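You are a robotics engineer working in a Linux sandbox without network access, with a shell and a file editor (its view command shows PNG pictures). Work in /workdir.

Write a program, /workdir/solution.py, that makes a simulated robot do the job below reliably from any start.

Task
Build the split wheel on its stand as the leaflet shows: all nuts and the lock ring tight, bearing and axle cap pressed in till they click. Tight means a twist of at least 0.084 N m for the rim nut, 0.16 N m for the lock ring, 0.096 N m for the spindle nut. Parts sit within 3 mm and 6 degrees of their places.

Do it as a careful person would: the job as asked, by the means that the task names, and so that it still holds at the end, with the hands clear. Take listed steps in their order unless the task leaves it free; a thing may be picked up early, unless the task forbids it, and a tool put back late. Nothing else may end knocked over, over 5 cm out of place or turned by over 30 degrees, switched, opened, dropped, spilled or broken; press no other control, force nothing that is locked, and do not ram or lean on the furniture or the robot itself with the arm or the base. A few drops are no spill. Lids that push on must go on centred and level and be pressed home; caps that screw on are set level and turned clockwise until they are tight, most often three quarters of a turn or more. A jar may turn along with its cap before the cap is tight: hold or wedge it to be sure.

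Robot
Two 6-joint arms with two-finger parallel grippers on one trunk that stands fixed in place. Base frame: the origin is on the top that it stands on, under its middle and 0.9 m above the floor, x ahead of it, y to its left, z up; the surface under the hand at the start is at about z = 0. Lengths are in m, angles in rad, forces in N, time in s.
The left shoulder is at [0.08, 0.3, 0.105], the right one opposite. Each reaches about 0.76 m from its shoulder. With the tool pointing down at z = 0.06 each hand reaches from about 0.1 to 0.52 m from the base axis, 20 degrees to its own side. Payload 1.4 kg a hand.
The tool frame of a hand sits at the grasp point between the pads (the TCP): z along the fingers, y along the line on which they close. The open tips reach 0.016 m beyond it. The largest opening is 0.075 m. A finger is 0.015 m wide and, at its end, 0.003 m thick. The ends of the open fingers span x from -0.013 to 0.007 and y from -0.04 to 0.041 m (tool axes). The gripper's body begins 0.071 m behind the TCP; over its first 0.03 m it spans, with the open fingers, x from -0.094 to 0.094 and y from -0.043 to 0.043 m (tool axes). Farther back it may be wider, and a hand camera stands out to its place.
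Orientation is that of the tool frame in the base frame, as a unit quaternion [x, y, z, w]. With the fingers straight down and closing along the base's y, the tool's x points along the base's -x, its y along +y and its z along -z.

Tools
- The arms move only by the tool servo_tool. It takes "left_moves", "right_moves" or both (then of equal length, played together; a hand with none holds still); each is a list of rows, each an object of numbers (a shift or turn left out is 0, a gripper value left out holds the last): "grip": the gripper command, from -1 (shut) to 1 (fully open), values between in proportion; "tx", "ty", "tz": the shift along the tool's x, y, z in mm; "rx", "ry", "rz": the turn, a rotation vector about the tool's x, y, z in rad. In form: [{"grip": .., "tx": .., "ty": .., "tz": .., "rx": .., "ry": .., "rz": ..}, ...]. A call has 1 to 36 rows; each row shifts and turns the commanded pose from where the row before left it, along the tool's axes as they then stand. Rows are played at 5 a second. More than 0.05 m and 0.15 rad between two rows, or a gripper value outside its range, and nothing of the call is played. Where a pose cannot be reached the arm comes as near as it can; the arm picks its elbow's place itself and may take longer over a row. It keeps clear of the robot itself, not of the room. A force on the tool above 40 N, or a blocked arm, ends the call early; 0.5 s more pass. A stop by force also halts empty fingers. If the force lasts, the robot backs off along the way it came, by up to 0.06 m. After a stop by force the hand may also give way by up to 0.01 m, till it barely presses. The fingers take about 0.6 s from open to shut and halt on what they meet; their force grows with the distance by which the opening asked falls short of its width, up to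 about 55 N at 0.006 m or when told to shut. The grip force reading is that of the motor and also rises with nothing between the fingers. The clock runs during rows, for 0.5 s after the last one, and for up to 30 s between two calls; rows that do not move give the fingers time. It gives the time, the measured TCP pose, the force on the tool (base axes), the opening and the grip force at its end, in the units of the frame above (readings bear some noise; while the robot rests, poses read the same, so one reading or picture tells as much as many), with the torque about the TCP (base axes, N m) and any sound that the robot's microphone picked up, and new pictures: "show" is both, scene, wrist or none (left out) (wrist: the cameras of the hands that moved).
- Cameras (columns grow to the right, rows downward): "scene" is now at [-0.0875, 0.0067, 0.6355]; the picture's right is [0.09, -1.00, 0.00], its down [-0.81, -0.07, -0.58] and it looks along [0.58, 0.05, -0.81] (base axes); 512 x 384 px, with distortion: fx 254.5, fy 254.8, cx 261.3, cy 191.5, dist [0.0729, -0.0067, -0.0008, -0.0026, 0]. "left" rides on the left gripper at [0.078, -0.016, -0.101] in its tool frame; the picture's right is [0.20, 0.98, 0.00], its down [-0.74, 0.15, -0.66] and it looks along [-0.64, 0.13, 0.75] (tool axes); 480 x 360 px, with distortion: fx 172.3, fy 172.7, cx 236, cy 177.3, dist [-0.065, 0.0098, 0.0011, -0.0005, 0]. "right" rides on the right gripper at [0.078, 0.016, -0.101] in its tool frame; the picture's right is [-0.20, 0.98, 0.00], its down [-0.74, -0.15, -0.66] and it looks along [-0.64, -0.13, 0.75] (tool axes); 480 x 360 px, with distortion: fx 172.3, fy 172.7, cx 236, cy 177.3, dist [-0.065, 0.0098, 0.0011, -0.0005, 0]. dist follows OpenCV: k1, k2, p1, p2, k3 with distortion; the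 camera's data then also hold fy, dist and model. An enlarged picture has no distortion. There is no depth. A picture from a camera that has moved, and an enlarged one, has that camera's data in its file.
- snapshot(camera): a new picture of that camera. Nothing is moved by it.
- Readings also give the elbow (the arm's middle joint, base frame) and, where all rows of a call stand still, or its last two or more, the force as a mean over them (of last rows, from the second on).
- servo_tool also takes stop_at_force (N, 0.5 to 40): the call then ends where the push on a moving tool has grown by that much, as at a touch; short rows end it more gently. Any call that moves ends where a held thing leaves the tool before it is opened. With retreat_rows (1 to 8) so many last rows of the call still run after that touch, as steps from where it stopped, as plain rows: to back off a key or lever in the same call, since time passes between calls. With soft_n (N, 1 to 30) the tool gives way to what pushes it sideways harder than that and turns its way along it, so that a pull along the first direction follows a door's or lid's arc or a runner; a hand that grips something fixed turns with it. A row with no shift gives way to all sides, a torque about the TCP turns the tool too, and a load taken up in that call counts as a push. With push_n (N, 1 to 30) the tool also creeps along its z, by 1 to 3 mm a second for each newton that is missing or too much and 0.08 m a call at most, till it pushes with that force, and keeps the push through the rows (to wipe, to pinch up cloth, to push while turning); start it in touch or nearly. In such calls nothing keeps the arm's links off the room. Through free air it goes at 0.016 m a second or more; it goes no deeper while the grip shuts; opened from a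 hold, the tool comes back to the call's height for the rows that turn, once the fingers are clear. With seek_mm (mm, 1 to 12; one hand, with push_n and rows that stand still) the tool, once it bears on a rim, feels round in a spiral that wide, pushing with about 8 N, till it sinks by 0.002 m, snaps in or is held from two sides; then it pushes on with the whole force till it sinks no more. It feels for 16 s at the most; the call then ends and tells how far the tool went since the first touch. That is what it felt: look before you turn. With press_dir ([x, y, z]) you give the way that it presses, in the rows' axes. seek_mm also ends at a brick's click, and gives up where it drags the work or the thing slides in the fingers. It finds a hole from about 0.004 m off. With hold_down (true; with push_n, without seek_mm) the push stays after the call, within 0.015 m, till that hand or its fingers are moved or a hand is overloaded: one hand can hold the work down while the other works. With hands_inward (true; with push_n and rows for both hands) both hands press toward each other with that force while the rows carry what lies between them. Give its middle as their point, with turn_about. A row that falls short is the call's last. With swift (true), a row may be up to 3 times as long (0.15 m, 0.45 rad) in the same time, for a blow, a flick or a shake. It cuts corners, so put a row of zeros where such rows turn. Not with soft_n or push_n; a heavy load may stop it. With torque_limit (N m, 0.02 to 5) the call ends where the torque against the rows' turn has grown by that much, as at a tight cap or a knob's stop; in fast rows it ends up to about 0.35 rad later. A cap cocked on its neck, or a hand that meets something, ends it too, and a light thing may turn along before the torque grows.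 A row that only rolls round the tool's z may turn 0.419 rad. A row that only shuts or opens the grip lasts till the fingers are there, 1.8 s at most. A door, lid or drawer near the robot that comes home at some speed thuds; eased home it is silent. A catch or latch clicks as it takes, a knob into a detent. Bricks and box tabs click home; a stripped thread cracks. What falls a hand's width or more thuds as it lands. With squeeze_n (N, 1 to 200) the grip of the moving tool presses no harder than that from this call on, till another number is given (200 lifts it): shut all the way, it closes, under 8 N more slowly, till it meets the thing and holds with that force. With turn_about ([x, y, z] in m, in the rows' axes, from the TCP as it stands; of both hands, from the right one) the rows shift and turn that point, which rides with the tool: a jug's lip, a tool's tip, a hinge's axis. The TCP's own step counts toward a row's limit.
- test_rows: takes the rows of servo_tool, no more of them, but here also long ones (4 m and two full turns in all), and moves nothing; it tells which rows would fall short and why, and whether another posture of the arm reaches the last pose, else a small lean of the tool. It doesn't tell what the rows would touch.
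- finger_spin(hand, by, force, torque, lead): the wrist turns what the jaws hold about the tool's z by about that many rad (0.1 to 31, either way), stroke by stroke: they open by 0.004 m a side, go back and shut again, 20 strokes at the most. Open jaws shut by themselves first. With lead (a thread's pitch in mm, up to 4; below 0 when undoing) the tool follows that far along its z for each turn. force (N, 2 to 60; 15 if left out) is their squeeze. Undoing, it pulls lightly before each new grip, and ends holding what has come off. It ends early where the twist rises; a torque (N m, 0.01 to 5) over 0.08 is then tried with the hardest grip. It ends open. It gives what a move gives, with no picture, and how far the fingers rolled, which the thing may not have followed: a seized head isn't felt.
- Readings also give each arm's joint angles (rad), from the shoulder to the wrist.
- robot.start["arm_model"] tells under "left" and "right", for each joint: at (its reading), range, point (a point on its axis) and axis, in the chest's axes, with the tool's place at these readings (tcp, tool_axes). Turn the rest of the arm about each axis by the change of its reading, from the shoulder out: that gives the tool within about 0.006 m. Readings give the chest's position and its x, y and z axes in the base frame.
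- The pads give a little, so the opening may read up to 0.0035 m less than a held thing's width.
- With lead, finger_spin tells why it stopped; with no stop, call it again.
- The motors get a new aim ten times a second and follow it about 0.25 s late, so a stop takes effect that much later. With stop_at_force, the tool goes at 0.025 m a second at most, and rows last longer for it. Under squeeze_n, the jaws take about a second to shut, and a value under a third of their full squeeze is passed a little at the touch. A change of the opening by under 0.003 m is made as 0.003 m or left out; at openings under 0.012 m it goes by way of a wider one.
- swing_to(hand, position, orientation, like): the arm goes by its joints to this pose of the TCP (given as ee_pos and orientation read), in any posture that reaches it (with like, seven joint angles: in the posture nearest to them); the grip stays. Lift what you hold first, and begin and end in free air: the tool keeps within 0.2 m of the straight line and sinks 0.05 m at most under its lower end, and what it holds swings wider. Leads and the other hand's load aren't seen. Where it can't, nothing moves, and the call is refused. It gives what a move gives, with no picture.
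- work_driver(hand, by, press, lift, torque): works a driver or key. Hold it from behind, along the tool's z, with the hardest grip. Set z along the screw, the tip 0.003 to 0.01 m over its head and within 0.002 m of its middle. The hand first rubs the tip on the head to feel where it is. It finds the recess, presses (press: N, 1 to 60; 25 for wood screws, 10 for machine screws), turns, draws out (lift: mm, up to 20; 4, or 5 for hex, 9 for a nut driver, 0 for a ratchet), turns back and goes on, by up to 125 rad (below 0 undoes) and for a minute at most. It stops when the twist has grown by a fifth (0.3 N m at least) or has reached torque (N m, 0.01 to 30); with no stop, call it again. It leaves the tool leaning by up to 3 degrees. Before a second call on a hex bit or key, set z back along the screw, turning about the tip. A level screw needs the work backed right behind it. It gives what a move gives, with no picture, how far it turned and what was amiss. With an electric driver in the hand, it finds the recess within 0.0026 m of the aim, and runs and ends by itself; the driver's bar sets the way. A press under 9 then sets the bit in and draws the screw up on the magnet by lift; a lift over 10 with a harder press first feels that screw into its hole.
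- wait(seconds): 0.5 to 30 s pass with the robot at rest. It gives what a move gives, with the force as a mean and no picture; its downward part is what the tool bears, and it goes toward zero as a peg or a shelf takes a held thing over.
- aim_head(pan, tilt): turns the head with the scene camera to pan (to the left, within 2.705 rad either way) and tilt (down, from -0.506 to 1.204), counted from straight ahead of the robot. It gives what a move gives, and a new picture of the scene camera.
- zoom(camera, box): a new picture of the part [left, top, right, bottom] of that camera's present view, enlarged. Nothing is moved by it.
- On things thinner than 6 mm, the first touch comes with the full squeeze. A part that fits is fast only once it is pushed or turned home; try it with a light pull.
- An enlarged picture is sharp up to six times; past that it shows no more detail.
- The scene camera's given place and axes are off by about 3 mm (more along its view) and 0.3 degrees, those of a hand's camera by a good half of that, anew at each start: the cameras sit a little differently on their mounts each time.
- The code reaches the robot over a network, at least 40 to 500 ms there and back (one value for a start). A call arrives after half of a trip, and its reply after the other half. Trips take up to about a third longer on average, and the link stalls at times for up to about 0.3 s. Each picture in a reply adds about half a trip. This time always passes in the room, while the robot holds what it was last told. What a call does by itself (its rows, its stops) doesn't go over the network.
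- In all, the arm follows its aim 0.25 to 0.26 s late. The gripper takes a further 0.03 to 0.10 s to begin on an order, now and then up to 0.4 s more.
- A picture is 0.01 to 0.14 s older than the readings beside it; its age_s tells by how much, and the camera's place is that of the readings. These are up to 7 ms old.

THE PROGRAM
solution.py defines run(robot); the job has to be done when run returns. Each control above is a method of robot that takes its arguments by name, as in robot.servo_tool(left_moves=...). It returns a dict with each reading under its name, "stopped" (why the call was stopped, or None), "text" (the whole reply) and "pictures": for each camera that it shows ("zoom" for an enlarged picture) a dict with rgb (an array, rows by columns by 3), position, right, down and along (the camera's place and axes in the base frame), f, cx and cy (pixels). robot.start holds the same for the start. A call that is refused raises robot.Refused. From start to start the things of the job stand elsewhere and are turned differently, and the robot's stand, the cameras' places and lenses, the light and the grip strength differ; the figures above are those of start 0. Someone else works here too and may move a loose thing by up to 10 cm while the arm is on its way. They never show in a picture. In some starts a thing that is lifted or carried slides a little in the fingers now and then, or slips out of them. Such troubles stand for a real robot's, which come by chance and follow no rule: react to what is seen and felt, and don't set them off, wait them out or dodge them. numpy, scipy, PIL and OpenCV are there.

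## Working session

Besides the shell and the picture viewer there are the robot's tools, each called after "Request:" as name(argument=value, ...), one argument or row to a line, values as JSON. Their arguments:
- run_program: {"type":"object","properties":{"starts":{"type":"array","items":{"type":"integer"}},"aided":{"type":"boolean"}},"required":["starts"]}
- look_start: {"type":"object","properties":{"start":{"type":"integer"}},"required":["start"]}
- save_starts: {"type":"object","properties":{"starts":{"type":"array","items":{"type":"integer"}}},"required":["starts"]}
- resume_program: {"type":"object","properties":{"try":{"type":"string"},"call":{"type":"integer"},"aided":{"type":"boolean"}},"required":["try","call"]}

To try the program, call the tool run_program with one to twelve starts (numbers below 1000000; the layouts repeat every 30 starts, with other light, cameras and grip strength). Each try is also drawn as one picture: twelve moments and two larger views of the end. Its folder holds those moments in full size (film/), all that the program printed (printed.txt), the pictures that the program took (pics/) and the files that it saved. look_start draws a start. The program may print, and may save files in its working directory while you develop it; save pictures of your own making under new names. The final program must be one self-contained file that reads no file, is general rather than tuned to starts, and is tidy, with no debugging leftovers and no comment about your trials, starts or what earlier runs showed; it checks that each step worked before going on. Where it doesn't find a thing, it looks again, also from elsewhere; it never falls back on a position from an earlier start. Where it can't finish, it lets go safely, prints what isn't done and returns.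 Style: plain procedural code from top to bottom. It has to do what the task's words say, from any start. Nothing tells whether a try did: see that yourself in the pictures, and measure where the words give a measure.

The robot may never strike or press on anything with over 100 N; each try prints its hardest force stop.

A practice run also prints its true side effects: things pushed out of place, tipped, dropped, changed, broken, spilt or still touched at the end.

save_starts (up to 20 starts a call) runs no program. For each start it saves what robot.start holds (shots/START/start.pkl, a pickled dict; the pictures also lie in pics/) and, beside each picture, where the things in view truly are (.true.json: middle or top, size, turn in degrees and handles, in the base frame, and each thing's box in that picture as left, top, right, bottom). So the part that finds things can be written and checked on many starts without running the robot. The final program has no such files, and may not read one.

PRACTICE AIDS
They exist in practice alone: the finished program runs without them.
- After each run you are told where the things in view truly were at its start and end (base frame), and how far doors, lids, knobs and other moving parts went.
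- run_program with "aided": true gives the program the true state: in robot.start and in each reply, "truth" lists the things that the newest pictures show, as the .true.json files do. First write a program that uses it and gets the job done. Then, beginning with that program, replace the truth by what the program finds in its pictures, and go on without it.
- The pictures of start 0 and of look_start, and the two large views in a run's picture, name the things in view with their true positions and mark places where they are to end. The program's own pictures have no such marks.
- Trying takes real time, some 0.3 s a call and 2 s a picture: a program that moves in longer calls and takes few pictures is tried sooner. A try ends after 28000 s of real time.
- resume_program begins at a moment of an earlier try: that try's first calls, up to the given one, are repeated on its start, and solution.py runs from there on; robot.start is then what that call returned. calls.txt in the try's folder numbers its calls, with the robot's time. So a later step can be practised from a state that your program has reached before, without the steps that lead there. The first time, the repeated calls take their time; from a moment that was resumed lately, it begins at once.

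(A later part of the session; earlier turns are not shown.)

```bash
cd /workdir; cat src/e_move.py src/f_survey.py
```

```text
# ---------------------------------------------------------------- keeping clear of things

def arm_balls(arm, chain, tool):
    """Centres and radii of balls that hold the camera, the wrist and the forearm."""
    stalk = np.linspace(arm.mount[:3, 3], np.array([-20, 0, -115]) * MM, 7)
    wrist = np.array([(-44, 0, z) for z in (-100, -130, -160, -185)]) * MM
    centres = [carried(tool, np.vstack([stalk, wrist])), carried(chain[3], arm.points[4:5]),
               carried(chain[2], np.linspace(arm.points[2], arm.points[3], 5))]
    return np.concatenate(centres, 1), np.array([17] + [9] * 6 + [33] * 4 + [46] * 6) * MM


def box_distance(box, points):
    beyond = np.abs(carried(inverse(box.pose), points)) - box.size / 2
    return length(np.maximum(beyond, 0)) + np.minimum(beyond.max(-1), 0)


def upper_arm_distance(arm, chain, points):
    """How far rows of points lie from the upper arm in rows of postures."""
    shoulder, elbow = (carried(chain[1], arm.points[k:k + 1]) for k in (1, 2))
    bone = elbow - shoulder
    share = np.clip(((points - shoulder) * bone).sum(-1) / length(bone) ** 2, 0, 1)
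    return length(points - shoulder - share[..., None] * bone) - (58 - 21 * share) * MM - arm.girth


def part_distance(parts, points, radii=0.0):
    """For each row of points, the distance of the nearest to any of the parts, up to 30 mm."""
    radii = np.broadcast_to(radii, points.shape[:2])
    gaps = np.full(points.shape[:2], 30 * MM)
    for kind, T in solids_of(parts):
        reach = radius_of(kind) + height_of(kind) * np.sin(lean(T)) + 30 * MM + radii
        near = (np.abs(points[..., 0] - T[0, 3]) < reach) & (np.abs(points[..., 1] - T[1, 3]) < reach)
        gaps[near] = np.minimum(gaps[near], distance_to(kind, carried(inverse(T), points[near])) - radii[near])
    return gaps.min(1)


def floor_under(world, points):
    """The height of the table, the board or what is fixed or fitted on it, at each point or below it."""
    board = world.board
    over_board = (np.abs(carried(inverse(board.pose), points)[..., :2]) < board.size[:2] / 2).all(-1)
    floor = over_board * board.size[2]
    for kind, T in solids_of([part for part in world.parts if part.state in ("fixed", "placed")]):
        solid = section_of(kind) <= 0
        ends = (np.array([np.argmax(solid, 0), len(solid) - 1 - np.argmax(solid[::-1], 0)]) - 80) / 4000 + T[2, 3]
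        cells = np.minimum(length(points[..., :2] - T[:2, 3]) * 4000, solid.shape[1] - 1).astype(int)
        bottom, top = (ends * solid.any(0))[:, cells]
        floor = np.maximum(floor, top * (points[..., 2] > bottom - 4 * MM))
    return floor


def load_of(arm):
    return carried(arm.grip, surface_points(arm.held.kind)) if arm.held else np.zeros((0, 3))


def clearance(world, arm, q, width, ignore=(), loaded=False):
    """How far the arm, if loaded with what it holds, stays from everything, for rows of joint angles."""
    chain, tool = links(arm, q, arm.errors)
    hand = np.vstack([hand_points(width)] + [load_of(arm)] * loaded)
    balls, radii = arm_balls(arm, chain, tool)
    points, radii = np.concatenate([carried(tool, hand), balls], 1), np.r_[np.zeros(len(hand)), radii]
    table, trunk = points[..., 2], length(points[..., :2]) - 80 * MM
    fixed = np.minimum.reduce([table, trunk] + [box_distance(box, points) for box in world.boxes]) - radii
    own = (upper_arm_distance(arm, chain, points) - radii)[:, :-5]
    return np.minimum.reduce([fixed.min(1), own.min(1), part_distance(standing(world, ignore), points, radii)])


# ---------------------------------------------------------------- moving

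def rows_through(start, aims, swift):
    """The poses that lead through the aims in steps that one row may make."""
    poses = [start]
    for aim in aims:
        before, step = poses[-1], difference(aim, poses[-1])
        count = int(max(length(step[:3]) / 0.048, length(step[3:]) / 0.145) / (3 if swift else 1)) + 1
        poses += [nudged(before, step * k / count) for k in range(1, count + 1)]
    return poses[1:]


def play(world, arm, aims, opening=None, **options):
    """Commands the poses, a row each. Returns why that ended early, or None."""
    aims, arm.parked = rows_through(arm.aim, aims, options.get("swift")), False
    for first in range(0, len(aims), 36):
        batch, rows = aims[first:first + 36], []
        for before, after in zip([arm.aim] + batch, batch):
            step = difference(inverse(before) @ after, np.eye(4)) / [MM, MM, MM, 1, 1, 1]
            rows.append(dict(zip(("tx", "ty", "tz", "rx", "ry", "rz"), step.tolist())))
        if opening is not None:
            rows[0]["grip"] = float(np.clip(2 * opening / OPENING - 1, -1, 1))
        reply = ask(world, "servo_tool", **{arm.name + "_moves": rows}, **options)
        note_readings(arm, reply)
        stop = reply["stopped"] or ("the pose was out of reach" if "out of reach" in reply["text"] else None)
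        arm.aim, arm.lead = (arm.reading, np.zeros(6)) if stop else (batch[-1], arm.lead)
        arm.girth += 8 * MM * ("meet the robot" in reply["text"])
        if arm.held and ("left the tool" in str(stop) or arm.width < 5 * MM):
            arm.held.pose, arm.held.state = held_pose(arm), "lost"
            arm.held = None
            raise Setback("it slipped out of the fingers")
        if stop:
            return stop
    return None


def follow(world, arm, aims, opening=None):
    """As play, for a way on which nothing should stop the arm."""
    stop = play(world, arm, aims, opening)
    if stop:
        raise Setback(stop)


def within_reach(arm, T, margin=0.05):
    """Joint angles for the pose, leaned outward about the fingertips as far as the wrist needs; or None."""
    across, tips = unit(np.cross(T[:3, 3] - arm.points[0], UP)), carried(T, TIP * UP[None])[0]
    leans = np.r_[0:4:0.4, 4:50:4] * DEG
    q, room = joints_for(arm, turned_about(tips, leans[:, None] * across) @ T)
    return q[np.argmax(room > margin)] if (room > margin).any() else None


def joints_to(arm, target):
    """The joint angles that bring the tool to a true pose near the present one."""
    q = within_reach(arm, nudged(target, -arm.play), 0.015)
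    if q is None:
        raise Setback("the pose is out of reach")
    return q


def aims_for(arm, q):
    return list(links(arm, np.clip(q + arm.lead, arm.limits[:, 0] + 0.005, arm.limits[:, 1] - 0.005))[1])


def eased(start, end, pace):
    """Poses along a straight line, at most pace apart and ever closer toward the end."""
    step = difference(end, start)
    whole = max(length(step[:3]), length(step[3:]) * pace / 0.1, 0.1 * MM)
    left = np.r_[0, np.cumsum(np.minimum(0.7 * MM * 2.0 ** np.arange(200), pace))]
    return [nudged(start, step * (1 - rest / whole)) for rest in left[left < whole][::-1]]


def move(world, arm, target, pace=8 * MM, opening=None, run_up=False):
    """Takes the tool along a straight line to a true pose, at so much a row.

    A run-up first backs every joint off the same way, so that friction and play end the same each time.
    """
    q, aims = joints_to(arm, target), [arm.aim]
    if run_up:
        back = joint_steps(arm, *links(arm, q), np.r_[9 * MM * UP, 0, 0, 0][None])[0]
        back[[0, 4, 5]] = 0.9 * DEG
        aims += eased(arm.aim, aims_for(arm, q + back)[0], pace)
    follow(world, arm, aims[1:] + eased(aims[-1], aims_for(arm, q)[0], pace), opening)


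def trim(arm):
    """Notes how far the command must lead the joints; for use in free air.

    An empty hand keeps close to its command, so there a large gap means that a stop has changed the command.
    """
    gap = difference(arm.aim, arm.reading)
    if not arm.held and (length(gap[:3]) > 9 * MM or length(gap[3:]) > 2.5 * DEG):
        arm.aim, gap = arm.reading, np.zeros(6)
    arm.lead = joint_steps(arm, *links(arm, arm.q), gap[None])[0]


def withdraw(world, arm):
    """Lifts the hand straight up till it and its load are clear of everything."""
    targets = [raised(tool_pose(arm), height) for height in np.arange(16, 130, 8) * MM]
    reached = [(T, q) for T in targets if (q := within_reach(arm, T, 0.03)) is not None]
    if reached:
        gaps = clearance(world, arm, np.array([q for _, q in reached]), arm.width, loaded=True)
        move(world, arm, reached[np.argmax(np.minimum(gaps, 12 * MM))][0])


def lengths_along(arm, q):
    """The distance covered up to each row of joint angles, with 0.1 rad of turning counted as 33 mm."""
    tools = links(arm, q)[1]
    steps = difference(tools[1:], tools[:-1])
    return np.r_[0, np.cumsum(np.maximum(length(steps[:, :3]), 0.33 * length(steps[:, 3:])))]


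def resampled(q, lengths, at):
    return np.stack([np.interp(at, lengths, column) for column in q.T], 1)


def paced(distance, pace):
    """How far to have gone after each row: speeding up to the pace, and slowing down toward the end."""
    steps = np.zeros(1)
    while steps.sum() <= distance:
        rows = np.arange(len(steps) + 1)
        steps = np.minimum(np.minimum(9 + 11 * rows, 3 + 8 * rows[::-1]) * MM, pace)
    return np.cumsum(steps) * distance / steps.sum()


def way_up(arm, T, height):
    """Joint angles half way up from a pose to a height, and at that height ever nearer to the shoulder."""
    rise, inward = max(height - T[2, 3], 0) * UP, unit((arm.points[0] - T[:3, 3]) * [1, 1, 0])
    return [within_reach(arm, pose(share * rise + pull * inward) @ T)
            for share, pull in ((0.5, 0), (1, 0), (1, 0.05), (1, 0.1))]


def find_route(world, arm, target, width):
    """The shortest of some arches to the target that keeps well clear, else the clearest; or None.

    A route is given as joint angles for each row. Longer ones pass over any loose part, wherever it
    may have been put meanwhile.
    """
    here, end = tool_pose(arm), within_reach(arm, target, 0.03)
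    if end is None:
        return None
    routes = []
    for height in np.arange(0.085 if length((target - here)[:2, 3]) > 0.03 else 0.035, 0.28, 0.025):
        up, down = way_up(arm, here, height), way_up(arm, target, height)
        for k in range(1, 4):
            stops = [arm.q, up[0], up[k], down[k], down[0], end]
            if all(q is not None for q in stops):
                q = np.vstack([np.linspace(a, b, 12) for a, b in zip(stops, stops[1:])])
                routes.append((q, lengths_along(arm, q)))
    first, last = clearance(world, arm, np.array([arm.q, end]), width, loaded=True)
    best, least = None, -np.inf
    for q, lengths in sorted(routes, key=lambda route: route[1][-1]):
        q = resampled(q, lengths, np.r_[0, paced(lengths[-1], (40 if arm.held else 46) * MM)])
        lengths = lengths_along(arm, q)
        at = np.linspace(0, lengths[-1], int(lengths[-1] / (12 * MM)) + 2)
        needed = np.minimum.reduce([first + 0.25 * at - 2 * MM, last + 0.25 * at[::-1] - 2 * MM,
                                    np.full(len(at), (16 if arm.calibrated else 28) * MM)])
        gaps = clearance(world, arm, resampled(q, lengths, at), width, loaded=True)
        spare = (gaps - needed).min()
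        if spare > 0:
            return q[1:]
        if spare > least + MM and gaps.min() > min(first, last, 6 * MM) - 2 * MM:
            best, least = q[1:], spare
    return best


def travel(world, arm, target, opening=None):
    """Takes the tool through free air to a true pose."""
    route = find_route(world, arm, target, max(arm.width, opening or 0))
    if route is None:
        raise Setback("there is no free way for the arm")
    arm.play, arm.lead = np.zeros(6), arm.lead * bool(arm.held)
    follow(world, arm, aims_for(arm, route), opening)


def pointing_down(position, yaw, pitch):
    """A tool pose. With a pitch the fingers point away from the camera's side."""
    return pose(position, yaw * UP) @ pose(turn=(0, np.pi - pitch, 0))


def park(world, arm):
    """Takes the hand out to its own side, away from the kit and out of the scene camera's view of it."""
    if not arm.parked:
        side = np.sign(arm.points[0, 1])
        travel(world, arm, pointing_down((0.17, 0.47 * side, 0.17), side, 0.15), OPENING)
        arm.parked = True


# ---------------------------------------------------------------- finding things

def overview(tiles, eye):
    """The tiles joined into one view, as if the scene camera looked straight down, at about 0.6 mm a pixel."""
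    camera = pose(eye, (np.pi, 0, 0)) @ about_z(np.pi / 2)
    f, size = eye[2] / (0.6 * MM), (1900, 900)
    centre = np.array([0.57 - eye[1], 0.62 - eye[0]]) / (0.6 * MM)
    total, weight = np.zeros((3,) + size[::-1], np.float32), np.full(size[::-1], 1e-9, np.float32)
    for tile in tiles:
        feather = np.float32(np.outer(*(np.hanning(n) for n in tile["rgb"].shape[:2]))) ** 2
        warp = (np.array([[f, 0, centre[0]], [0, f, centre[1]], [0, 0, 1]])
                @ (inverse(camera) @ camera_pose(tile))[:3, :3]
                @ inverse(np.array([[tile["f"], 0, tile["cx"]], [0, tile["f"], tile["cy"]], [0, 0, 1]])))
        share = cv2.warpPerspective(feather, warp, size)
        for plane, colour in zip(total, cv2.split(tile["rgb"])):
            plane += share * cv2.warpPerspective(colour, warp, size, None, cv2.INTER_CUBIC, cv2.BORDER_REPLICATE)
        weight += share
    total = cv2.merge([cv2.convertScaleAbs(plane / weight) for plane in total])
    return view_of(dict(rgb=total, f=f, cx=centre[0], cy=centre[1]), camera)


def scene_view(world, pan):
    """Parks both hands and surveys all that they can reach."""
    for arm in world.arms:
        park(world, arm)
    lens = ask(world, "aim_head", pan=pan, tilt=1.0)["pictures"]["scene"]
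    square = grid_of([-0.105, 0.105], [-0.105, 0.105])
    boxes = [zoom_box(lens, camera_pose(lens), middle + square, 86)
             for middle in grid_of([0.2, 0.4], np.linspace(-0.4, 0.4, 5))]
    view = overview([ask(world, "zoom", camera="scene", box=box)["pictures"]["zoom"] for box in boxes], lens["position"])
    view.pose = world.scene_error @ view.pose
    view.viewer, view.gain = viewer_at(view.pose, spread()), world.scene_gain
    return view


def line_points(a, b):
    return np.linspace(a, b, 42)[1:-1], np.tile(unit(b - a), (40, 1))


def blueness_of(view):
    """The view with only the blue of the board left in it, which shadows don't change."""
    blueness = view.rgb[..., 2] / (view.rgb[..., 0] + np.float32(5))
    blueness = 900 * (np.clip(blueness / np.median(blueness[blueness > 0.5]), 1, 1.25) - 1)
    blue = view_of(dict(rgb=np.uint8(blueness), f=view.f, cx=view.centre[0], cy=view.centre[1]), view.pose)
    blue.rgb, blue.tones = view.rgb, blue.tones[..., None]
    return blue


def find_board(world, view):
    """Finds the kit's board by its four sides, and corrects the view so that the board lies level on the table.

    Returns whether it was found.
    """
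    corners = np.array([(1, 1, 1), (-1, 1, 1), (-1, -1, 1), (1, -1, 1)]) * BOARD_SIZE / 2
    board = fit_of("board", None, spread(6, 8, 0.3, 1))
    board.points, board.tangents = map(np.vstack, zip(*map(line_points, corners, np.roll(corners, 1, 0))))
    middles, best = grid_of(np.arange(0.18, 0.45, 0.004), np.arange(-0.18, 0.18, 0.004)), -1.0
    top, maps = BOARD_SIZE[2] * UP, blurred_edges(view, 3.5)
    shifts = np.float32(project(view, middles + top) - project(view, top[None]))
    for yaw in np.arange(-20, 20.1, 0.8) * DEG:
        board.pose = pose(top / 2, yaw * UP)
        pixels, normals = (np.float32(a[::2]).reshape(4, -1, 2) for a in edge_pixels(view, *edges_in_place([board])))
        scores = np.sqrt(edge_support(maps, pixels + shifts[:, None, None], normals)).sum(1)
        if scores.max() > best:
            best, board.expected = scores.max(), pose(middles[np.argmax(scores)]) @ board.pose
    board.pose = board.expected
    refine(blueness_of(view), view.viewer, [board], (24, 18, 12, 8, 5, 3))
    refine(view, view.viewer, [board], (2, 2))
    if board.match < 0.4:
        return False
    world.board = Thing(pose=pose(np.r_[board.pose[:2, 3], top[2] / 2], heading(board.pose) * UP), size=BOARD_SIZE)
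    correction = world.board.pose @ inverse(board.pose)
    view.pose = view.viewer.pose = correction @ view.pose
    world.scene_error = correction @ world.scene_error
    return True


def find_leaflet(world, view):
    """Boxes that the arms keep out of: the leaflet, which leans back behind the board, and the room beyond it."""
    foot = world.board.pose @ pose((BOARD_SIZE[0] / 2 + 5 * MM, 0, -BOARD_SIZE[2] / 2), (0, LEAFLET_LEAN, 0))
    sides = [line_points(np.array([0, y, 0.01]), np.array([0, y, 0.09])) for y in (-LEAFLET_SIZE[1] / 2, LEAFLET_SIZE[1] / 2)]
    points, tangents = map(np.array, zip(*sides))
    places = grid_of([0.0], np.arange(-0.3, 0.3, 0.002))
    edges = edge_pixels(view, carried(foot, points + places[:, None, None]), tangents @ foot[:3, :3].T)
    scores = edge_support(blurred_edges(view, 3), *edges).min(1)
    middle, width = (places[np.argmax(scores)], LEAFLET_SIZE[1] + 0.02) if scores.max() > 0.15 else (0.0, 1.0)
    return [Thing(pose=foot @ pose(middle + LEAFLET_SIZE[2] / 2 * UP), size=np.array([0.01, width, LEAFLET_SIZE[2]])),
            Thing(pose=foot @ pose((0.1, 0, 0.15)), size=np.array([0.1, 1.0, 0.4]))]


def colour_gain(world, view, otherwise):
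    """The factors that give the board its known colour in this view, if enough of it shows."""
    spots = (grid_of(*[np.linspace(-0.46, 0.46, n) for n in (15, 50)]) + UP / 2) * BOARD_SIZE
    spots = carried(world.board.pose, spots)
    spots = spots[in_view(view, spots)]
    spots = spots[~hidden(spots, view.viewer, solids_of(standing(world)))]
    samples = np.float32(view.rgb[pixel_index(project(view, spots), view.rgb.shape[:2])])
    samples = samples[samples[:, 2] > samples[:, 0] * 1.1]
    return np.float32(BOARD_COLOUR / (np.median(samples, 0) + 1)) if len(samples) > 25 else otherwise


def likeness(view, kind):
    """For each pixel, from 0 to 1, how like the part's colour it is. Out of the glare, that is deeper."""
    own, strips = np.float32(SHAPES[kind]["colour"]) + 6, []
    own_tint = own / own.sum() - 1 / 3
    for tones in np.array_split(view.tones, 8):
        rgb = (tones ** 2 - 10) * view.gain + 6
        light = rgb @ np.ones(3, np.float32)
        tint = rgb / light[..., None] - 1 / 3
        depth = np.clip(tint @ own_tint / (own_tint @ own_tint), 1, 2.2)
        apart = (tint - depth[..., None] * own_tint) ** 2 @ np.ones(3, np.float32)
        strips.append(np.exp(-apart / (0.04 + 0.45 * length(own_tint)) ** 2) * (light < 2.2 * own.sum()))
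    return np.vstack(strips)


def floor_for(world, kind, points):
    """What the part would lie on at the points: a small one may also have fallen on the wheel."""
    return floor_under(world, points) if radius_of(kind) < 30 * MM else np.full(len(points), BOARD_SIZE[2])


def off_board(world, points):
    """How far the points lie beside the board."""
    return length(np.maximum(np.abs(carried(inverse(world.board.pose), points)[:, :2]) - BOARD_SIZE[:2] / 2, 0))


def likely_spots(world, view, kind, colour):
    """Where the part's middle may be, going by its colour and by the circles of its upper side; the best first."""
    radius, body = radius_of(kind), body_points(kind, 16)
    step = np.clip(radius / 3, 2 * MM, 6 * MM)
    feet = grid_of(np.arange(0.08, 0.55, step), np.arange(-0.58, 0.58, step))
    on_top, beneath = (floor_for(world, kind, feet + z * UP)[:, None] for z in (1, 0))
    feet = np.vstack([feet + on_top * UP, (feet + beneath * UP)[(beneath < on_top)[:, 0]]])
    feet = feet[in_view(view, feet + body.mean(0)) & (off_board(world, feet) < 0.1)]
    scores = np.mean([colour[pixel_index(project(view, feet + point), colour.shape)] for point in body], 0)
    feet, scores, spots, least = feet[scores > 0.1], scores[scores > 0.1], [], 0.0
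    if len(feet):
        points, tangents = outline(kind, 10 * UP, radius / 3)
        maps = blurred_edges(view, max(np.median(step * view.f / length(feet - view.pose[:3, 3])) / 2, 1.2))
        scores = np.sqrt(scores) * np.concatenate([edge_support(maps, *edge_pixels(view, some[:, None] + points, tangents))
                                                   for some in np.array_split(feet, len(feet) // 2000 + 1)])
        scores *= np.where(off_board(world, feet) > 0, 0.6, 1.0)
    while len(spots) < (4 if radius > 30 * MM else 20) and (scores > least).any():
        foot, score = feet[np.argmax(scores)], scores.max()
        scores[length(feet - foot) < radius] = 0
        behind_leaflet = box_distance(world.leaflet, np.linspace(foot, view.pose[:3, 3], 200)).min() < 0
        covered = behind_leaflet or hidden(foot + body, view.viewer, solids_of(standing(world))).all()
        if not covered and not is_taken(world, foot + body):
            spots.append(foot + height_of(kind) / 2 * UP)
            least = max(least, 0.3 * score)
    return spots


def is_taken(world, body):
    """Whether the points of a part's body run into the parts that are known."""
    gaps = part_distance(standing(world), body[:, None])
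    return gaps.min() < -1.5 * MM or (gaps < 0).mean() > 0.3


def resting(world, view, kind, spot, turn, rise=0.0):
    """The pose in which the part, so turned and so far over the floor, has its middle in line with the spot."""
    eye, T = view.pose[:3, 3], pose(spot) @ turn @ pose(-height_of(kind) / 2 * UP)
    feet = carried(T, body_points(kind, 16)) * [1, 1, 0] + (spot[2] - height_of(kind) / 2) * UP
    floor = np.median(floor_for(world, kind, feet))
    lift = floor + rise - carried(T, surface_points(kind))[:, 2].min()
    return pose((eye - spot) * lift / (eye[2] - spot[2])) @ T


def tumbles(kind):
    """The turns in which a small part may lie after a fall."""
    if radius_of(kind) > 30 * MM or height_of(kind) < 6 * MM:
        return []
    sided = SHAPES[kind].get("sided", False)
    on_side = pose(turn=(0, np.pi / 2, 0)) @ about_z(30 * DEG)
    return [about_z(k * 30 * DEG) @ on_side for k in range(12 if sided else 6)] + [pose(turn=(0, np.pi, 0))] * sided


def try_pose(world, view, colour, kind, T, doubt):
    """Fits the part to the view from a guess, and gives the fit a score of up to 1."""
    fit, others, margin = fit_of(kind, T, doubt, free=True), standing(world), 3 * np.sqrt(doubt[0, 0]) + 2 * MM
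    near = box_about(T @ pose(-margin * UP), 1.1 * radius_of(kind) + margin, height_of(kind) + 2 * margin)
    lay_on(cropped(view, near), view.viewer, [fit], others)
    body = carried(fit.pose, body_points(kind, 60))
    shown = body[in_view(view, body)]
    fit.score = 0.0
    twin = any(part.kind == kind and length((part.pose - fit.pose)[:3, 3]) < radius_of(kind) for part in others)
    if fit.count >= 20 and fit.shown > 0.3 and len(shown) and not twin and not is_taken(world, body):
        fit.score = fit.match * min(0.3 + 1.6 * colour[pixel_index(project(view, shown), colour.shape)].mean(), 1)
    return fit


def shoulder_for(kind):
    """How high the part's peg holds it."""
    return height_of(SHAPES[kind]["peg"]) - 3 * MM


def settle(world, view, colour, kind, T):
    """The pose of a part that was seen about T: on a peg if a pin shows in its hole. A new peg is noted."""
    peg_kind, middle = SHAPES[kind]["peg"], carried(T, height_of(kind) / 2 * UP[None])
    if floor_under(world, middle)[0] != BOARD_SIZE[2] or lean(T) > 10 * DEG:
        return T
    pin = pixel_index(project(view, middle[0] + height_of(kind) / 2 * UP), colour.shape)
    rise = shoulder_for(kind) * (likeness(view, peg_kind)[pin] > 0.4)
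    T = try_pose(world, view, colour, kind, resting(world, view, kind, middle[0], np.eye(4), rise), spread(1)).pose
    if rise:
        world.parts.append(Thing(kind=peg_kind, pose=raised(T, -rise), state="fixed", doubt=spread(0.5, 0.1)))
    return T


def find_part(world, view, part, nests=()):
    """Searches the view for a lost part: in the poses given as nests, standing anywhere, fallen over or leaning.

    Returns whether it was found.
    """
    kind, turn, pegged = part.kind, period_of(part.kind) / DEG / 4, "peg" in SHAPES[part.kind]
    colour, size = likeness(view, kind), max(radius_of(kind), height_of(kind)) / MM
    spots, upright = likely_spots(world, view, kind, colour), spread(np.clip(size / 8, 1.2, 3), 0.02, 0, turn)
    guesses = [(T, spread(1, 1.5, 0, turn), 0) for T in nests]
    guesses += [(resting(world, view, kind, spot, np.eye(4), rise), upright, 0)
                for spot in spots for rise in ([shoulder_for(kind), 0] if pegged else [0])]
    guesses += [(T, spread(1.5, 3, 6, turn), 0.08) for T in nests]
    guesses += [(resting(world, view, kind, spot, tumble), spread(size / 4, 0.3, 0, 10), 0.1)
                for spot in spots[:4] for tumble in tumbles(kind)]
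    guesses += [(resting(world, view, kind, spot, tumble, 2 * MM), spread(size / 5, 2, 12, 10), 0.15)
                for spot in spots[:2] for tumble in [np.eye(4)] + tumbles(kind)]
    best, score = None, 0.55
    for T, doubt, handicap in guesses:
        if score < 0.8 - handicap:
            fit = try_pose(world, view, colour, kind, T, doubt)
            fit.score -= handicap + 0.1 * (off_board(world, fit.pose[None, :3, 3])[0] > 0)
            best, score = (fit, fit.score) if fit.score > score else (best, score)
    if best and lean(best.pose) > 30 * DEG:
        fit = try_pose(world, view, colour, kind, best.pose, spread(size / 8, 2.5, 12, 5))
        best = fit if fit.score > best.score + 0.2 else best
    if best:
        part.pose = settle(world, view, colour, kind, best.pose) if pegged else best.pose
        part.state, part.doubt = ("fixed", spread()) if part is world.hub else ("loose", spread(0.4, 0.1, 0, 1))
    return best is not None


def survey(world):
    """Maps the board, the leaflet and the kit, looking again while something is missing."""
    for pan in (0, 0.25, -0.25):
        view = scene_view(world, pan)
        if find_board(world, view):
            view.gain = world.scene_gain = colour_gain(world, view, world.scene_gain)
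            world.leaflet, beyond = find_leaflet(world, view)
            world.boxes = [world.board, world.leaflet, beyond]
            missing = [part for part in world.parts if part.state == "lost"]
            if all([find_part(world, view, part) for part in missing]):
                return
    if world.hub.state == "lost":
        raise Setback("the kit's board with the hub is not in sight")
```

```bash
cd /workdir; cat src/g_plan.py src/h_work.py
```

```text
# ---------------------------------------------------------------- choosing grasps

YAW_STEP = 15 * DEG
YAWS = np.arange(24) * YAW_STEP
DRAWN_BACK = pose(-40 * MM * UP)


def grasp_pose(kind, yaw, pitch, side=1):
    """The tool's pose in the part's frame."""
    T = pointing_down((0, 0, 0), 0, pitch)
    T[:3, 3] = (-carried(T, PINCH[None])[0, 0], side * GRASPS[kind].get("aside", 0) * MM,
                GRASPS[kind]["tips"] * MM - carried(T, finger_ends(0))[:, 2].min())
    return about_z(yaw) @ T


def opening_for(kind, spare):
    return min((GRASPS[kind]["across"] + spare) * MM, OPENING)


def hover_height(part):
    return 22 * MM + max(height_of(part.kind) - GRASPS[part.kind]["tips"] * MM - 8 * MM, 0)


def grasps_on(world, part, pitch, side):
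    """For each of the yaws: the tool's pose on the part, whether the part can be held so, and whether the
    fingertips have to feel for the floor. A part that has fallen over is taken across its middle."""
    kind, frame, axis = part.kind, part.pose, part.pose[:3, 2]
    every = 4 if period_of(kind) == 60 * DEG else 1
    if lean(part.pose) > 30 * DEG:
        middle = carried(part.pose, height_of(kind) / 2 * UP[None])[0]
        frame = pose(middle - (GRASPS[kind]["tips"] + 4) * MM * UP, np.arctan2(axis[1], axis[0]) * UP)
        every = 12 if lean(part.pose) < 150 * DEG else 1
    poses = frame @ np.array([grasp_pose(kind, yaw, pitch, side) for yaw in YAWS])
    ends = carried(poses, np.vstack([finger_ends(opening_for(kind, spare)) for spare in (2, 8, 14)]))
    short = np.maximum(floor_under(world, ends) - ends[..., 2], 0).max(1)
    poses[:, 2, 3] += short
    feels = short > 0.2 * MM
    return poses, (np.arange(24) % every == 0) & (short < 3.2 * MM) & ~(feels & (abs(pitch) > 11 * DEG)), feels


def pose_costs(world, arm, poses, rise, width, ignore, allowed=True):
    """What it costs to come down by rise to each of the tool poses; infinite where that can't be done."""
    costs = np.where(allowed, np.zeros(len(poses)), np.inf)
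    for height in (0, 4 * MM, rise / 2, rise):
        open_to = np.isfinite(costs)
        if not open_to.any():
            break
        q, room = joints_for(arm, raised(poses[open_to], height))
        gap, reached = np.full(len(q), -1.0), room > (-0.08 if height else -0.04)
        if reached.any():
            gap[reached] = clearance(world, arm, q[reached], width, ignore)
        cost = np.exp(-room.clip(-0.1) / 0.06) + 0.05 * q[:, 5] ** 2 + (height > 0) * 6 * np.exp(-gap.clip(0) / 0.0025)
        costs[open_to] += np.where(gap > (2 * MM if height else -0.5 * MM), cost, np.inf)
    return costs


def view_costs(world, arm, poses, rise, width, ignore):
    """What it costs that things stand between the camera and the fingertips' goal, on the way down by rise."""
    spots, gaps = carried(poses, (TIP - 4 * MM) * UP[None]), []
    for height in (0, rise):
        eyes = carried(raised(poses, height), arm.mount[None, :3, 3])
        line = spots + np.linspace(0, 1, 30)[:, None] * (eyes - spots)
        between_fingers = length((line - spots)[..., :2]) < width / 2 + 5 * MM
        gaps.append(part_distance(standing(world, ignore), np.where(between_fingers[..., None], eyes, line)))
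    return 10 * np.clip((5 * MM - np.min(gaps, 0)) / (6 * MM), 0, 1)


def change_cost(world, arm):
    return (arm is not world.arm) + (not arm.calibrated)


def ways_to_take(world, part, pitches):
    """Yields for each pitch, arm and side that will do: the grasps of all yaws in the part's frame, and their costs."""
    for pitch in np.array(pitches) * DEG:
        for side in (1, -1) if "aside" in GRASPS[part.kind] else (1,):
            poses, allowed, feels = grasps_on(world, part, pitch, side)
            for arm in world.arms:
                descent = (world, arm, poses, hover_height(part), opening_for(part.kind, 14), [part])
                costs = pose_costs(*descent, allowed)
                if np.isfinite(costs).any():
                    yield Thing(arm=arm, pitch=pitch, grasps=inverse(part.pose) @ poses, feels=feels,
                                costs=costs + view_costs(*descent) + change_cost(world, arm))


def better_plan(best, way, costs):
    k = np.argmin(costs)
    if costs[k] >= (best.cost if best else np.inf):
        return best
    return Thing(cost=costs[k], arm=way.arm, grasp=way.grasps[k], feels=way.feels[k])


def over_sweep(costs, steps):
    """The worst of the costs met in turning clockwise from each yaw by so many steps."""
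    return np.max([np.roll(costs, k) for k in range(steps + 1)], 0)


def place_costs(world, arm, part, place, grasp, spare=0.0):
    """For each of the yaws, what it costs to set the part on its place with this grasp, and to start its thread."""
    height = max(place.drop, place.rest) + spare
    poses = np.array([raised(place.pose, height) @ about_z(yaw) @ grasp for yaw in YAWS])
    descent = (world, arm, poses, place.rise - height, opening_for(part.kind, 7), [part])
    return over_sweep(pose_costs(*descent) + view_costs(*descent), round(place.first_turn / YAW_STEP))


def plan_carry(world, part, place):
    """The best arm and grasp to bring a part that stands upright to its place; or None."""
    best, turns = None, np.arange(0, 24, round(place.period / YAW_STEP))
    for way in ways_to_take(world, part, (0, 10, 16, 22, 28, 35, 42)):
        if 4 * way.pitch + way.costs.min() < (best.cost if best else np.inf):
            k = np.argmin(way.costs)
            put = np.roll(place_costs(world, way.arm, part, place, way.grasps[k]), k)
            best = better_plan(best, way, way.costs + 4 * way.pitch + put[(np.arange(24)[:, None] + turns) % 24].min(1))
    return best


def plan_goal(world, arm, place):
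    """The pose on its place that is best for the part as it is now held."""
    costs = place_costs(world, arm, arm.held, place, inverse(arm.grip), 2.5 * MM)[::round(place.period / YAW_STEP)]
    if not np.isfinite(costs).any():
        raise Setback("its place can't be reached with this grip")
    return place.pose @ about_z(np.argmin(costs) * place.period)


def plan_lift(world, part):
    """The best arm and grasp to lift a part, however it lies, so that it can be stood up; or None."""
    best = None
    for way in ways_to_take(world, part, (0, 10, -10, 20, -20, 28, -28, 35, -35, 42)):
        down = -way.grasps[:, 2, 2]
        slant = np.arccos(np.clip(down if "sided" in SHAPES[part.kind] else np.abs(down), -1, 1))
        best = better_plan(best, way, way.costs + 25 * slant)
    return best


def free_spots(world, kind):
    """Some places on the board with room for the part and the fingers, and what each costs."""
    reach = np.maximum(BOARD_SIZE[:2] / 2 - radius_of(kind) - 20 * MM, MM)
    spots = carried(world.board.pose, grid_of(*[np.arange(-r, r, 0.006) for r in reach]) + BOARD_SIZE[2] / 2 * UP)
    from_hub = length((spots - world.hub.pose[:3, 3])[:, :2])
    room = [length((spots - part.pose[:3, 3])[:, :2]) - radius_of(part.kind) for part in standing(world)]
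    room = np.min(room + [from_hub - radius_of("tyre") - 10 * MM], 0) - radius_of(kind)
    costs, best = 6 * from_hub - 200 * np.minimum(room, 25 * MM), []
    for k in np.argsort(costs):
        if len(best) < 6 and room[k] > MM and all(length(spots[k] - spots[other]) > 0.04 for other in best):
            best.append(k)
    if not best:
        raise Setback("there is no room to put it down")
    return spots[best], costs[best]


def plan_rest(world, arm):
    """The pose in which to let the held part go on a free spot, as nearly upright as the arm allows."""
    kind = arm.held.kind
    if "sided" not in SHAPES[kind] and arm.grip[2, 2] > 0:
        arm.grip = arm.anchor = flipped(kind, arm.grip)
    grasp, (spots, spot_costs) = inverse(arm.grip), free_spots(world, kind)
    for tilt in np.arange(0, 125, 5) * DEG:
        T = pose(turn=tilt * unit(np.cross(grasp[:3, 2], -UP)))
        lowest = np.vstack([carried(T, surface_points(kind)), carried(T @ grasp, finger_ends(arm.width))])[:, 2].min()
        rests = np.array([pose(spot + (0.3 * MM - lowest) * UP, yaw * UP) @ T for spot in spots for yaw in YAWS])
        costs = pose_costs(world, arm, rests @ grasp, 25 * MM, opening_for(kind, 7), [])
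        if np.isfinite(costs).any():
            return rests[np.argmin(costs + spot_costs.repeat(len(YAWS)))]
    raise Setback("there is no room to put it down")


def way_out(world, part, way):
    """How far to push the part along a level way for more room, and how hemmed in it is then, as a share of now."""
    body, others = carried(part.pose, surface_points(part.kind)), standing(world, [part])
    shifts = np.arange(0, 0.11, 0.005)[:, None] * way
    spots = body.mean(0) + shifts
    gaps = [length((spots - other.pose[:3, 3])[:, :2]) - radius_of(other.kind) for other in others]
    gaps += [box_distance(world.leaflet, spots) - 15 * MM]
    crowding = np.exp((radius_of(part.kind) - np.array(gaps)) / (15 * MM)).sum(0) + 7 * length(shifts)
    touch, floors = part_distance(others, body + shifts[:, None]), floor_under(world, spots + 8 * MM * way - UP)
    blocked = np.cumsum((touch < min(touch[0], 2 * MM) - 0.3 * MM) | (floors != floors[0])) > 0
    k = np.argmin(np.where(blocked, np.inf, crowding))
    return shifts[k], crowding[k] / crowding[0]


def plan_nudge(world, part):
    """The arm, the tool's pose and the shift with which shut fingers, leaned as needed, push a part; or None."""
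    body, best = carried(part.pose, surface_points(part.kind)), None
    middle, top = np.r_[body.mean(0)[:2], body[:, 2].min()], np.r_[body.mean(0)[:2], body[:, 2].max()]
    leans = np.array([(roll, tilt, 0) for roll in range(-60, 61, 12) for tilt in range(-45, 46, 15)]) * DEG
    turns = np.array([pose(turn=turn) @ pointing_down((0, 0, 0), k * np.pi / 2, 0) for k in (1, 2, 3) for turn in leans])
    turns[:, :3, 3] = -carried(turns, PINCH[None])[:, 0]
    turns[:, 2, 3] += 2 * MM - carried(turns, hand_points(0))[..., 2].min(1)
    for yaw in YAWS:
        way = about_z(yaw)[:3, 0]
        shift, crowding = way_out(world, part, way)
        behind = (((middle - body) @ way).max() + 11 * MM) * way
        starts = pose(middle - behind, yaw * UP) @ turns
        ends = pose(shift + 4 * MM * way) @ starts
        for arm in world.arms if crowding < 0.8 else []:
            costs = 10 * crowding + np.tile(np.abs(leans) @ [2, 4, 0], 3) + change_cost(world, arm)
            for poses in (starts, ends, (starts + ends) / 2, starts @ DRAWN_BACK, ends @ DRAWN_BACK):
                open_to = costs < (best.cost if best else np.inf)
                if open_to.any():
                    q, room = joints_for(arm, poses[open_to])
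                    free = (room > 0.03) & (clearance(world, arm, q, 0, [part]) > 1.5 * MM)
                    costs[open_to] += np.where(free, np.exp(-room.clip(0) / 0.06), np.inf)
            eyes = carried(starts @ DRAWN_BACK, arm.mount[None, :3, 3])
            sight = top + np.linspace(0.05, 1, 30)[:, None] * (eyes - top)
            costs += 10 * (part_distance(standing(world, [part]), sight) < 0)
            k = np.argmin(costs)
            if costs[k] < (best.cost if best else np.inf):
                best = Thing(cost=costs[k], arm=arm, start=starts[k], shift=(ends - starts)[k, :3, 3])
    return best


def stroke_pose(place, height, yaw, pitch):
    """The tool's pose for turning a nut that is so high over its seat, with the fingertips clear of the seat."""
    return pose(place.pose[:3, 3] + max(height, 0.7 * MM) * UP) @ grasp_pose(place.kind, yaw, pitch)


def plan_strokes(world, nut, place):
    """The arm, the pitch and the yaws between which the nut is best turned, with one step to spare at each end."""
    best = None
    for pitch in np.array([0, 8, 16, 24]) * DEG:
        poses = np.array([stroke_pose(place, 1.5 * MM, yaw, pitch) for yaw in YAWS])
        for arm in world.arms:
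            costs = pose_costs(world, arm, poses, place.rise, opening_for(nut.kind, 12), [nut])
            for steps in (12, 8, 4):
                total = over_sweep(costs, steps + 2) + 10 * pitch + 100 / steps + 5 * change_cost(world, arm)
                if total.min() < (best.cost if best else np.inf):
                    first = YAWS[np.argmin(total)] - YAW_STEP
                    best = Thing(cost=total.min(), arm=arm, pitch=pitch, first=first, last=first - steps * YAW_STEP)
    if best is None:
        raise Setback("there is no room to turn it")
    return best


def plan_press(world, part, place):
    """The arm, and its tool's pose about the middle of the part's top, for pressing on it with the two fingertips."""
    best, least = None, np.inf
    for pitch in np.array([2, 6, 10, 15, 20, 26]) * DEG:
        T = pointing_down((0, 0, 0), 0, pitch)
        ends = carried(T, finger_ends(0))
        T[:3, 3] = -ends[np.argmin(ends[:, 2])] * [min(pitch / (6 * DEG), 1), 0, 1]
        poses = np.array([about_z(yaw) @ T for yaw in YAWS])
        for arm in world.arms:
            costs = pose_costs(world, arm, pose(top_of(part, place)) @ poses, 12 * MM, place.press,
                               [part] + [world.hub] * (place.press == 0))
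            costs += 6 * pitch + 15 * length((place.pose[:3, 3] - arm.points[1])[:2]) + change_cost(world, arm) / 2
            if costs.min() < least:
                best, least = (arm, poses[np.argmin(costs)]), costs.min()
    if best is None:
        raise Setback("there is no room to press it")
    return best


def top_of(part, place):
    return np.r_[place.pose[:2, 3], part.pose[2, 3] + height_of(part.kind)]


def height_over(T, place):
    return T[2, 3] - place.pose[2, 3]


# ---------------------------------------------------------------- getting ready and searching

def look_from_afar(world, arm, point, turn=0.0):
    """Looks about a point from a safe distance, with the wrist rolled by about that much. Returns the view."""
    sight = unit(TIP * UP - arm.mount[:3, 3])
    ways = np.array([(yaw, pitch * DEG, distance) for yaw in YAWS for pitch in (0, 12, 24) for distance in (0.11, 0.15)])
    poses = np.array([pointing_down(point, yaw, pitch) @ pose(-TIP * UP - distance * sight) for yaw, pitch, distance in ways])
    q, room = joints_for(arm, poses)
    usable = (room > 0.08) & (clearance(world, arm, q, arm.width) > 29 * MM)
    if not usable.any():
        raise Setback("there is no place to look from")
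    costs = np.abs(q[:, 5] - turn) + ways @ [0, 0.5, 5]
    travel(world, arm, poses[np.argmin(np.where(usable, costs, np.inf))])
    view = look(world, arm, about=box_about(pose(point - 20 * MM * UP), 85 * MM, 30 * MM))
    view.gain = arm.gain = colour_gain(world, view, arm.gain)
    return view


def call_up(world, arm):
    """Makes this arm the one at work: parks the other, and calibrates this one if that is still to do."""
    for other in world.arms:
        if other is not arm:
            park(world, other)
    world.arm, turns, good_looks = arm, [0.5, -0.5, 0, 1.1, -1.1], 0
    while not arm.calibrated:
        if not turns:
            raise Setback(f"the {arm.name} hand can't find its bearings")
        arm.mount_known = arm.mount_known or calibrate_mount(world, arm)
        good_looks += look_from_afar(world, arm, world.hub.pose[:3, 3] + 50 * MM * UP, turns.pop(0)).placed
        arm.calibrated = good_looks >= 2


def approach(world, arm, target, work, opening):
    """Takes an empty hand to a pose near its work, with a look from afar first where the arm is not well known."""
    call_up(world, arm)
    q = joints_for(arm, target)[0][0]
    if np.trace(tool_doubt(arm, q)[:3, :3]) > (4.5 * MM) ** 2:
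        look_from_afar(world, arm, work[:3, 3], q[5])
    travel(world, arm, target, opening)


def search_views(world, part):
    """Yields views in which a lost part may show: from where the hand is, from the head, then from all round."""
    part.searches += 1
    if part.pose is not None and part.searches % 2 and not world.arm.parked:
        under = np.r_[part.pose[:2, 3], floor_under(world, part.pose[None, :3, 3])]
        yield look(world, world.arm, about=box_about(pose(under), radius_of(part.kind) + 45 * MM, 20 * MM))
    yield scene_view(world, 0)
    round_the_wheel = [(0, 0, 0.05), (0.08, 0.08, 0), (0.08, -0.08, 0), (-0.09, 0, 0)]
    along_the_board = [(0, y, 0) for y in (0.16, -0.16, 0.3, -0.3)]
    for point in world.hub.pose[:3, 3] + np.array(round_the_wheel + along_the_board):
        arm = min(world.arms, key=lambda arm: length(arm.points[0] - point))
        call_up(world, arm)
        for turn in (1.3, -1.3):
            yield look_from_afar(world, arm, point, turn)


def locate(world, part, place):
    """Looks for a lost part, also on its place, on its way down to it and on its pegs. Returns whether it was found."""
    nests = [raised(place.pose, height) for height in [place.rest, *place.gates]]
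    nests += [raised(p.pose, shoulder_for(part.kind)) for p in world.parts if p.kind == SHAPES[part.kind].get("peg")]
    return any(find_part(world, view, part, nests) for view in search_views(world, part))


def see(world, arm, part, doubt, least=100):
    """Looks at a part, which counts as lost if it does not show."""
    if not look(world, arm, part, doubt, least=least).seen:
        part.state = "lost"
        raise Setback("it is not where it was")


def is_at(arm, T, tolerance):
    """Whether the tool is at the pose, within so many mm along its axes."""
    miss = difference(T, tool_pose(arm))
    return (np.abs(miss[:3] @ T[:3, :3]) < np.array(tolerance) * MM).all() and length(miss[3:]) < 4 * DEG


def home_in(world, arm, part, doubt, target, tolerance):
    """Moves the empty hand till a look at the part shows it at the pose target()."""
    for attempt in range(4):
        if part.state == "loose":
            see(world, arm, part, doubt)
        else:
            look(world, arm, part, doubt)
        if is_at(arm, target(), tolerance) or attempt == 3:
            return
        trim(arm)
        move(world, arm, target(), run_up=(tool_pose(arm) - target())[2, 3] < 8 * MM)


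# ---------------------------------------------------------------- picking and placing

def take(world, part, plan):
    """Picks the part up as planned."""
    arm, kind, planned, hover = plan.arm, part.kind, part.pose, hover_height(part)
    above, askew = raised(planned @ plan.grasp, hover), is_askew(planned)
    approach(world, arm, above, planned, opening_for(kind, 14))
    see(world, arm, part, doubt_of(part, 3, 0.3 + askew, 3 * askew, 6), least=160)
    if length((part.pose - planned)[:3, 3]) > 8 * MM:
        raise Setback("it has been moved")
    trim(arm)
    move(world, arm, part.pose @ plan.grasp)
    home_in(world, arm, part, doubt_of(part, 0.7, 0.2, askew, 2), lambda: part.pose @ plan.grasp, (2, 2.5, 1.5))
    if plan.feels:
        follow(world, arm, eased(arm.aim, raised(arm.aim, -3 * MM), 2 * MM))
    play(world, arm, [arm.aim], 0, squeeze_n=GRASPS[kind].get("squeeze", 200))
    if not -4 * MM < arm.width - GRASPS[kind]["across"] * MM < 2.5 * MM:
        part.state = "lost"
        raise Setback("the fingers did not get hold of it")
    grip = inverse(plan.grasp)
    arm.grip = arm.anchor = nudged(grip, difference(inverse(tool_pose(arm)) @ part.pose, grip) * [1, 0, 1, 0, 1, 0])
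    arm.held, part.state = part, "held"
    move(world, arm, raised(tool_pose(arm), hover + 5 * MM), 6 * MM)
    trim(arm)
    height = held_pose(arm)[2, 3] - tool_pose(arm)[2, 3]
    look(world, arm)
    if plan.feels:
        correct_height(arm, tool_pose(arm)[2, 3] + height)


def let_go(world, arm, state, T):
    """Opens the fingers, so that the part comes to lie at the pose, and lifts them clear of it."""
    part, opening = arm.held, max(opening_for(arm.held.kind, 7), arm.width + 7 * MM)
    arm.held, arm.lead, part.state, part.pose = None, np.zeros(6), state, T
    part.doubt = doubt_of(part, 0.35, 0.3, 0.2, 1)
    move(world, arm, tool_pose(arm), opening=opening)
    if arm.width < opening - 3 * MM:
        play(world, arm, [arm.aim], opening)
    withdraw(world, arm)


def set_down(world, arm):
    """Stands the held part on a free spot of the board."""
    rest = plan_rest(world, arm)
    travel(world, arm, raised(rest, 25 * MM) @ inverse(arm.grip))
    for height in (8 * MM, -1.5 * MM):
        look(world, arm, least=160)
        trim(arm)
        move(world, arm, raised(rest, height) @ inverse(arm.grip), 4 * MM)
    let_go(world, arm, "loose", pose(np.r_[held_pose(arm)[:2, 3], BOARD_SIZE[2]], heading(rest) * UP))


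def nudge(world, part):
    """Pushes a part that the fingers can't get round into the open. It then has to be found again."""
    plan, planned = plan_nudge(world, part), part.pose
    if plan is None:
        part.state = "lost"
        raise Setback("it can't be reached")
    arm, scrape = plan.arm, 2.5 * MM * (height_of(part.kind) < 6 * MM)

    def start():
        return pose((part.pose - planned)[:3, 3] - scrape * UP) @ plan.start

    approach(world, arm, start() @ DRAWN_BACK, planned, 0)
    home_in(world, arm, part, doubt_of(part, 2, 0.3, 0, 6), lambda: start() @ DRAWN_BACK, (2, 2, 2))
    trim(arm)
    try:
        move(world, arm, start(), 5 * MM)
        move(world, arm, pose(plan.shift) @ start(), 5 * MM)
    finally:
        part.pose, part.state = pose(plan.shift) @ part.pose, "lost"
        move(world, arm, tool_pose(arm) @ DRAWN_BACK)


def held_target(arm, place, height):
    """Where the held part is to be, this high over its place, with the tool turned as little as can be."""
    turn = wrapped(heading(held_pose(arm)) - heading(place.pose))
    return raised(place.pose, height) @ about_z(turn - wrapped(turn, place.period) * (place.period > YAW_STEP))


def miss_at(world, arm, place, height):
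    """Looks at the held part over its place, and returns the step that would bring it to that height there."""
    look(world, arm, about=box_about(raised(place.pose, height - 15 * MM), max(radius_of(place.kind), 20 * MM), 15 * MM))
    return difference(held_target(arm, place, height), held_pose(arm))


def line_up(world, arm, place, height, tolerance):
    """Brings the held part over its place in free air, looking till it is there."""
    for attempt in range(5):
        miss, allowed = miss_at(world, arm, place, height), tolerance * (1 + attempt / 4)
        trim(arm)
        if attempt == 4 or (length(miss[:2]) < allowed and abs(miss[2]) < 2.5 * MM and length(miss[3:]) < 40 * allowed):
            return
        move(world, arm, held_target(arm, place, height) @ inverse(arm.grip), run_up=miss[2] > -8 * MM)


def feel_round(world, arm, shift, radius):
    """Shifts the command and leads it round in a spiral, twisting the held part to and fro."""
    aims = []
    for k in range(1, 21):
        size, angle = radius * min(k / 10, 1, (20 - k) / 2), k * np.pi / 4
        step = shift * min(k / 3, 1) + size * np.r_[np.cos(angle), np.sin(angle), 0, 0, 0, 15 * np.sin(angle / 2)]
        aims.append(nudged(arm.aim @ arm.grip, step) @ inverse(arm.grip))
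    follow(world, arm, aims)


def has_sunk(arm, miss, slack):
    """Whether the held part, which misses its aim by this step, is on the axis and within the slack of its height.

    Its distance from the camera is taken from where the line of sight passes that axis.
    """
    sight = sight_to_load(arm)
    left = miss[:3] - sight * (miss[:2] @ sight[:2]) / (sight[:2] @ sight[:2] + 0.15)
    return -left[2] < slack and length(left[:2]) < 2.5 * MM


def sink_to(world, arm, place, height, slack, radii):
    """Lowers the held part to a height, feeling for the way where it catches. Returns whether it came near enough."""
    move(world, arm, held_target(arm, place, height) @ inverse(arm.grip), 5 * MM)
    for radius in radii:
        miss = miss_at(world, arm, place, height)
        if has_sunk(arm, miss, slack):
            return True
        feel_round(world, arm, np.r_[miss[:2], np.clip(-miss[2] - 4.5 * MM, -1.5 * MM, 3 * MM), miss[3:]], radius * MM)
    return has_sunk(arm, miss_at(world, arm, place, height), slack)


def thread_on(world, arm, place, gate):
    """Takes the held part down through a tight entry."""
    for attempt in range(4):
        line_up(world, arm, place, gate + 3.5 * MM, 0.8 * MM)
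        if sink_to(world, arm, place, gate - 7 * MM, 3.7 * MM, [4 + attempt]):
            return
        correct_height(arm, place.pose[2, 3] + gate)
        move(world, arm, held_target(arm, place, gate + 9 * MM) @ inverse(arm.grip))
    raise Setback("it does not go on")


def deliver(world, arm, place):
    """Carries the held part to the wheel and lets it go on its place; a nut is first given a short turn."""
    place.clicks = world.clicks
    travel(world, arm, raised(plan_goal(world, arm, place), place.rise) @ inverse(arm.grip))
    if place.rise > place.gates[0] + 10 * MM:
        line_up(world, arm, place, place.rise, 2 * MM)
    for gate in place.gates:
        thread_on(world, arm, place, gate)
    height, slack = (place.drop, 4 * MM) if place.drop else (place.rest - 2.5 * MM, 5 * MM)
    if place.gates[-1] - height > 9.5 * MM and not sink_to(world, arm, place, height, slack, [2.5, 4]):
        raise Setback("it does not go down to its place")
    if place.first_turn:
        start = raised(tool_pose(arm), -1.5 * MM)
        swing(world, arm, start, place, -place.first_turn, 0.14, torque_limit=place.twist)
    let_go(world, arm, "placed", held_target(arm, place, place.rest))


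def sits(part, place):
    """Whether the part lies on its place, though it may still have to be screwed or pressed home."""
    off = (part.pose - place.pose)[:3, 3]
    return length(off[:2]) < 2.5 * MM and -2.5 * MM < off[2] < place.rest + 2.5 * MM and lean(part.pose) < 5 * DEG
```

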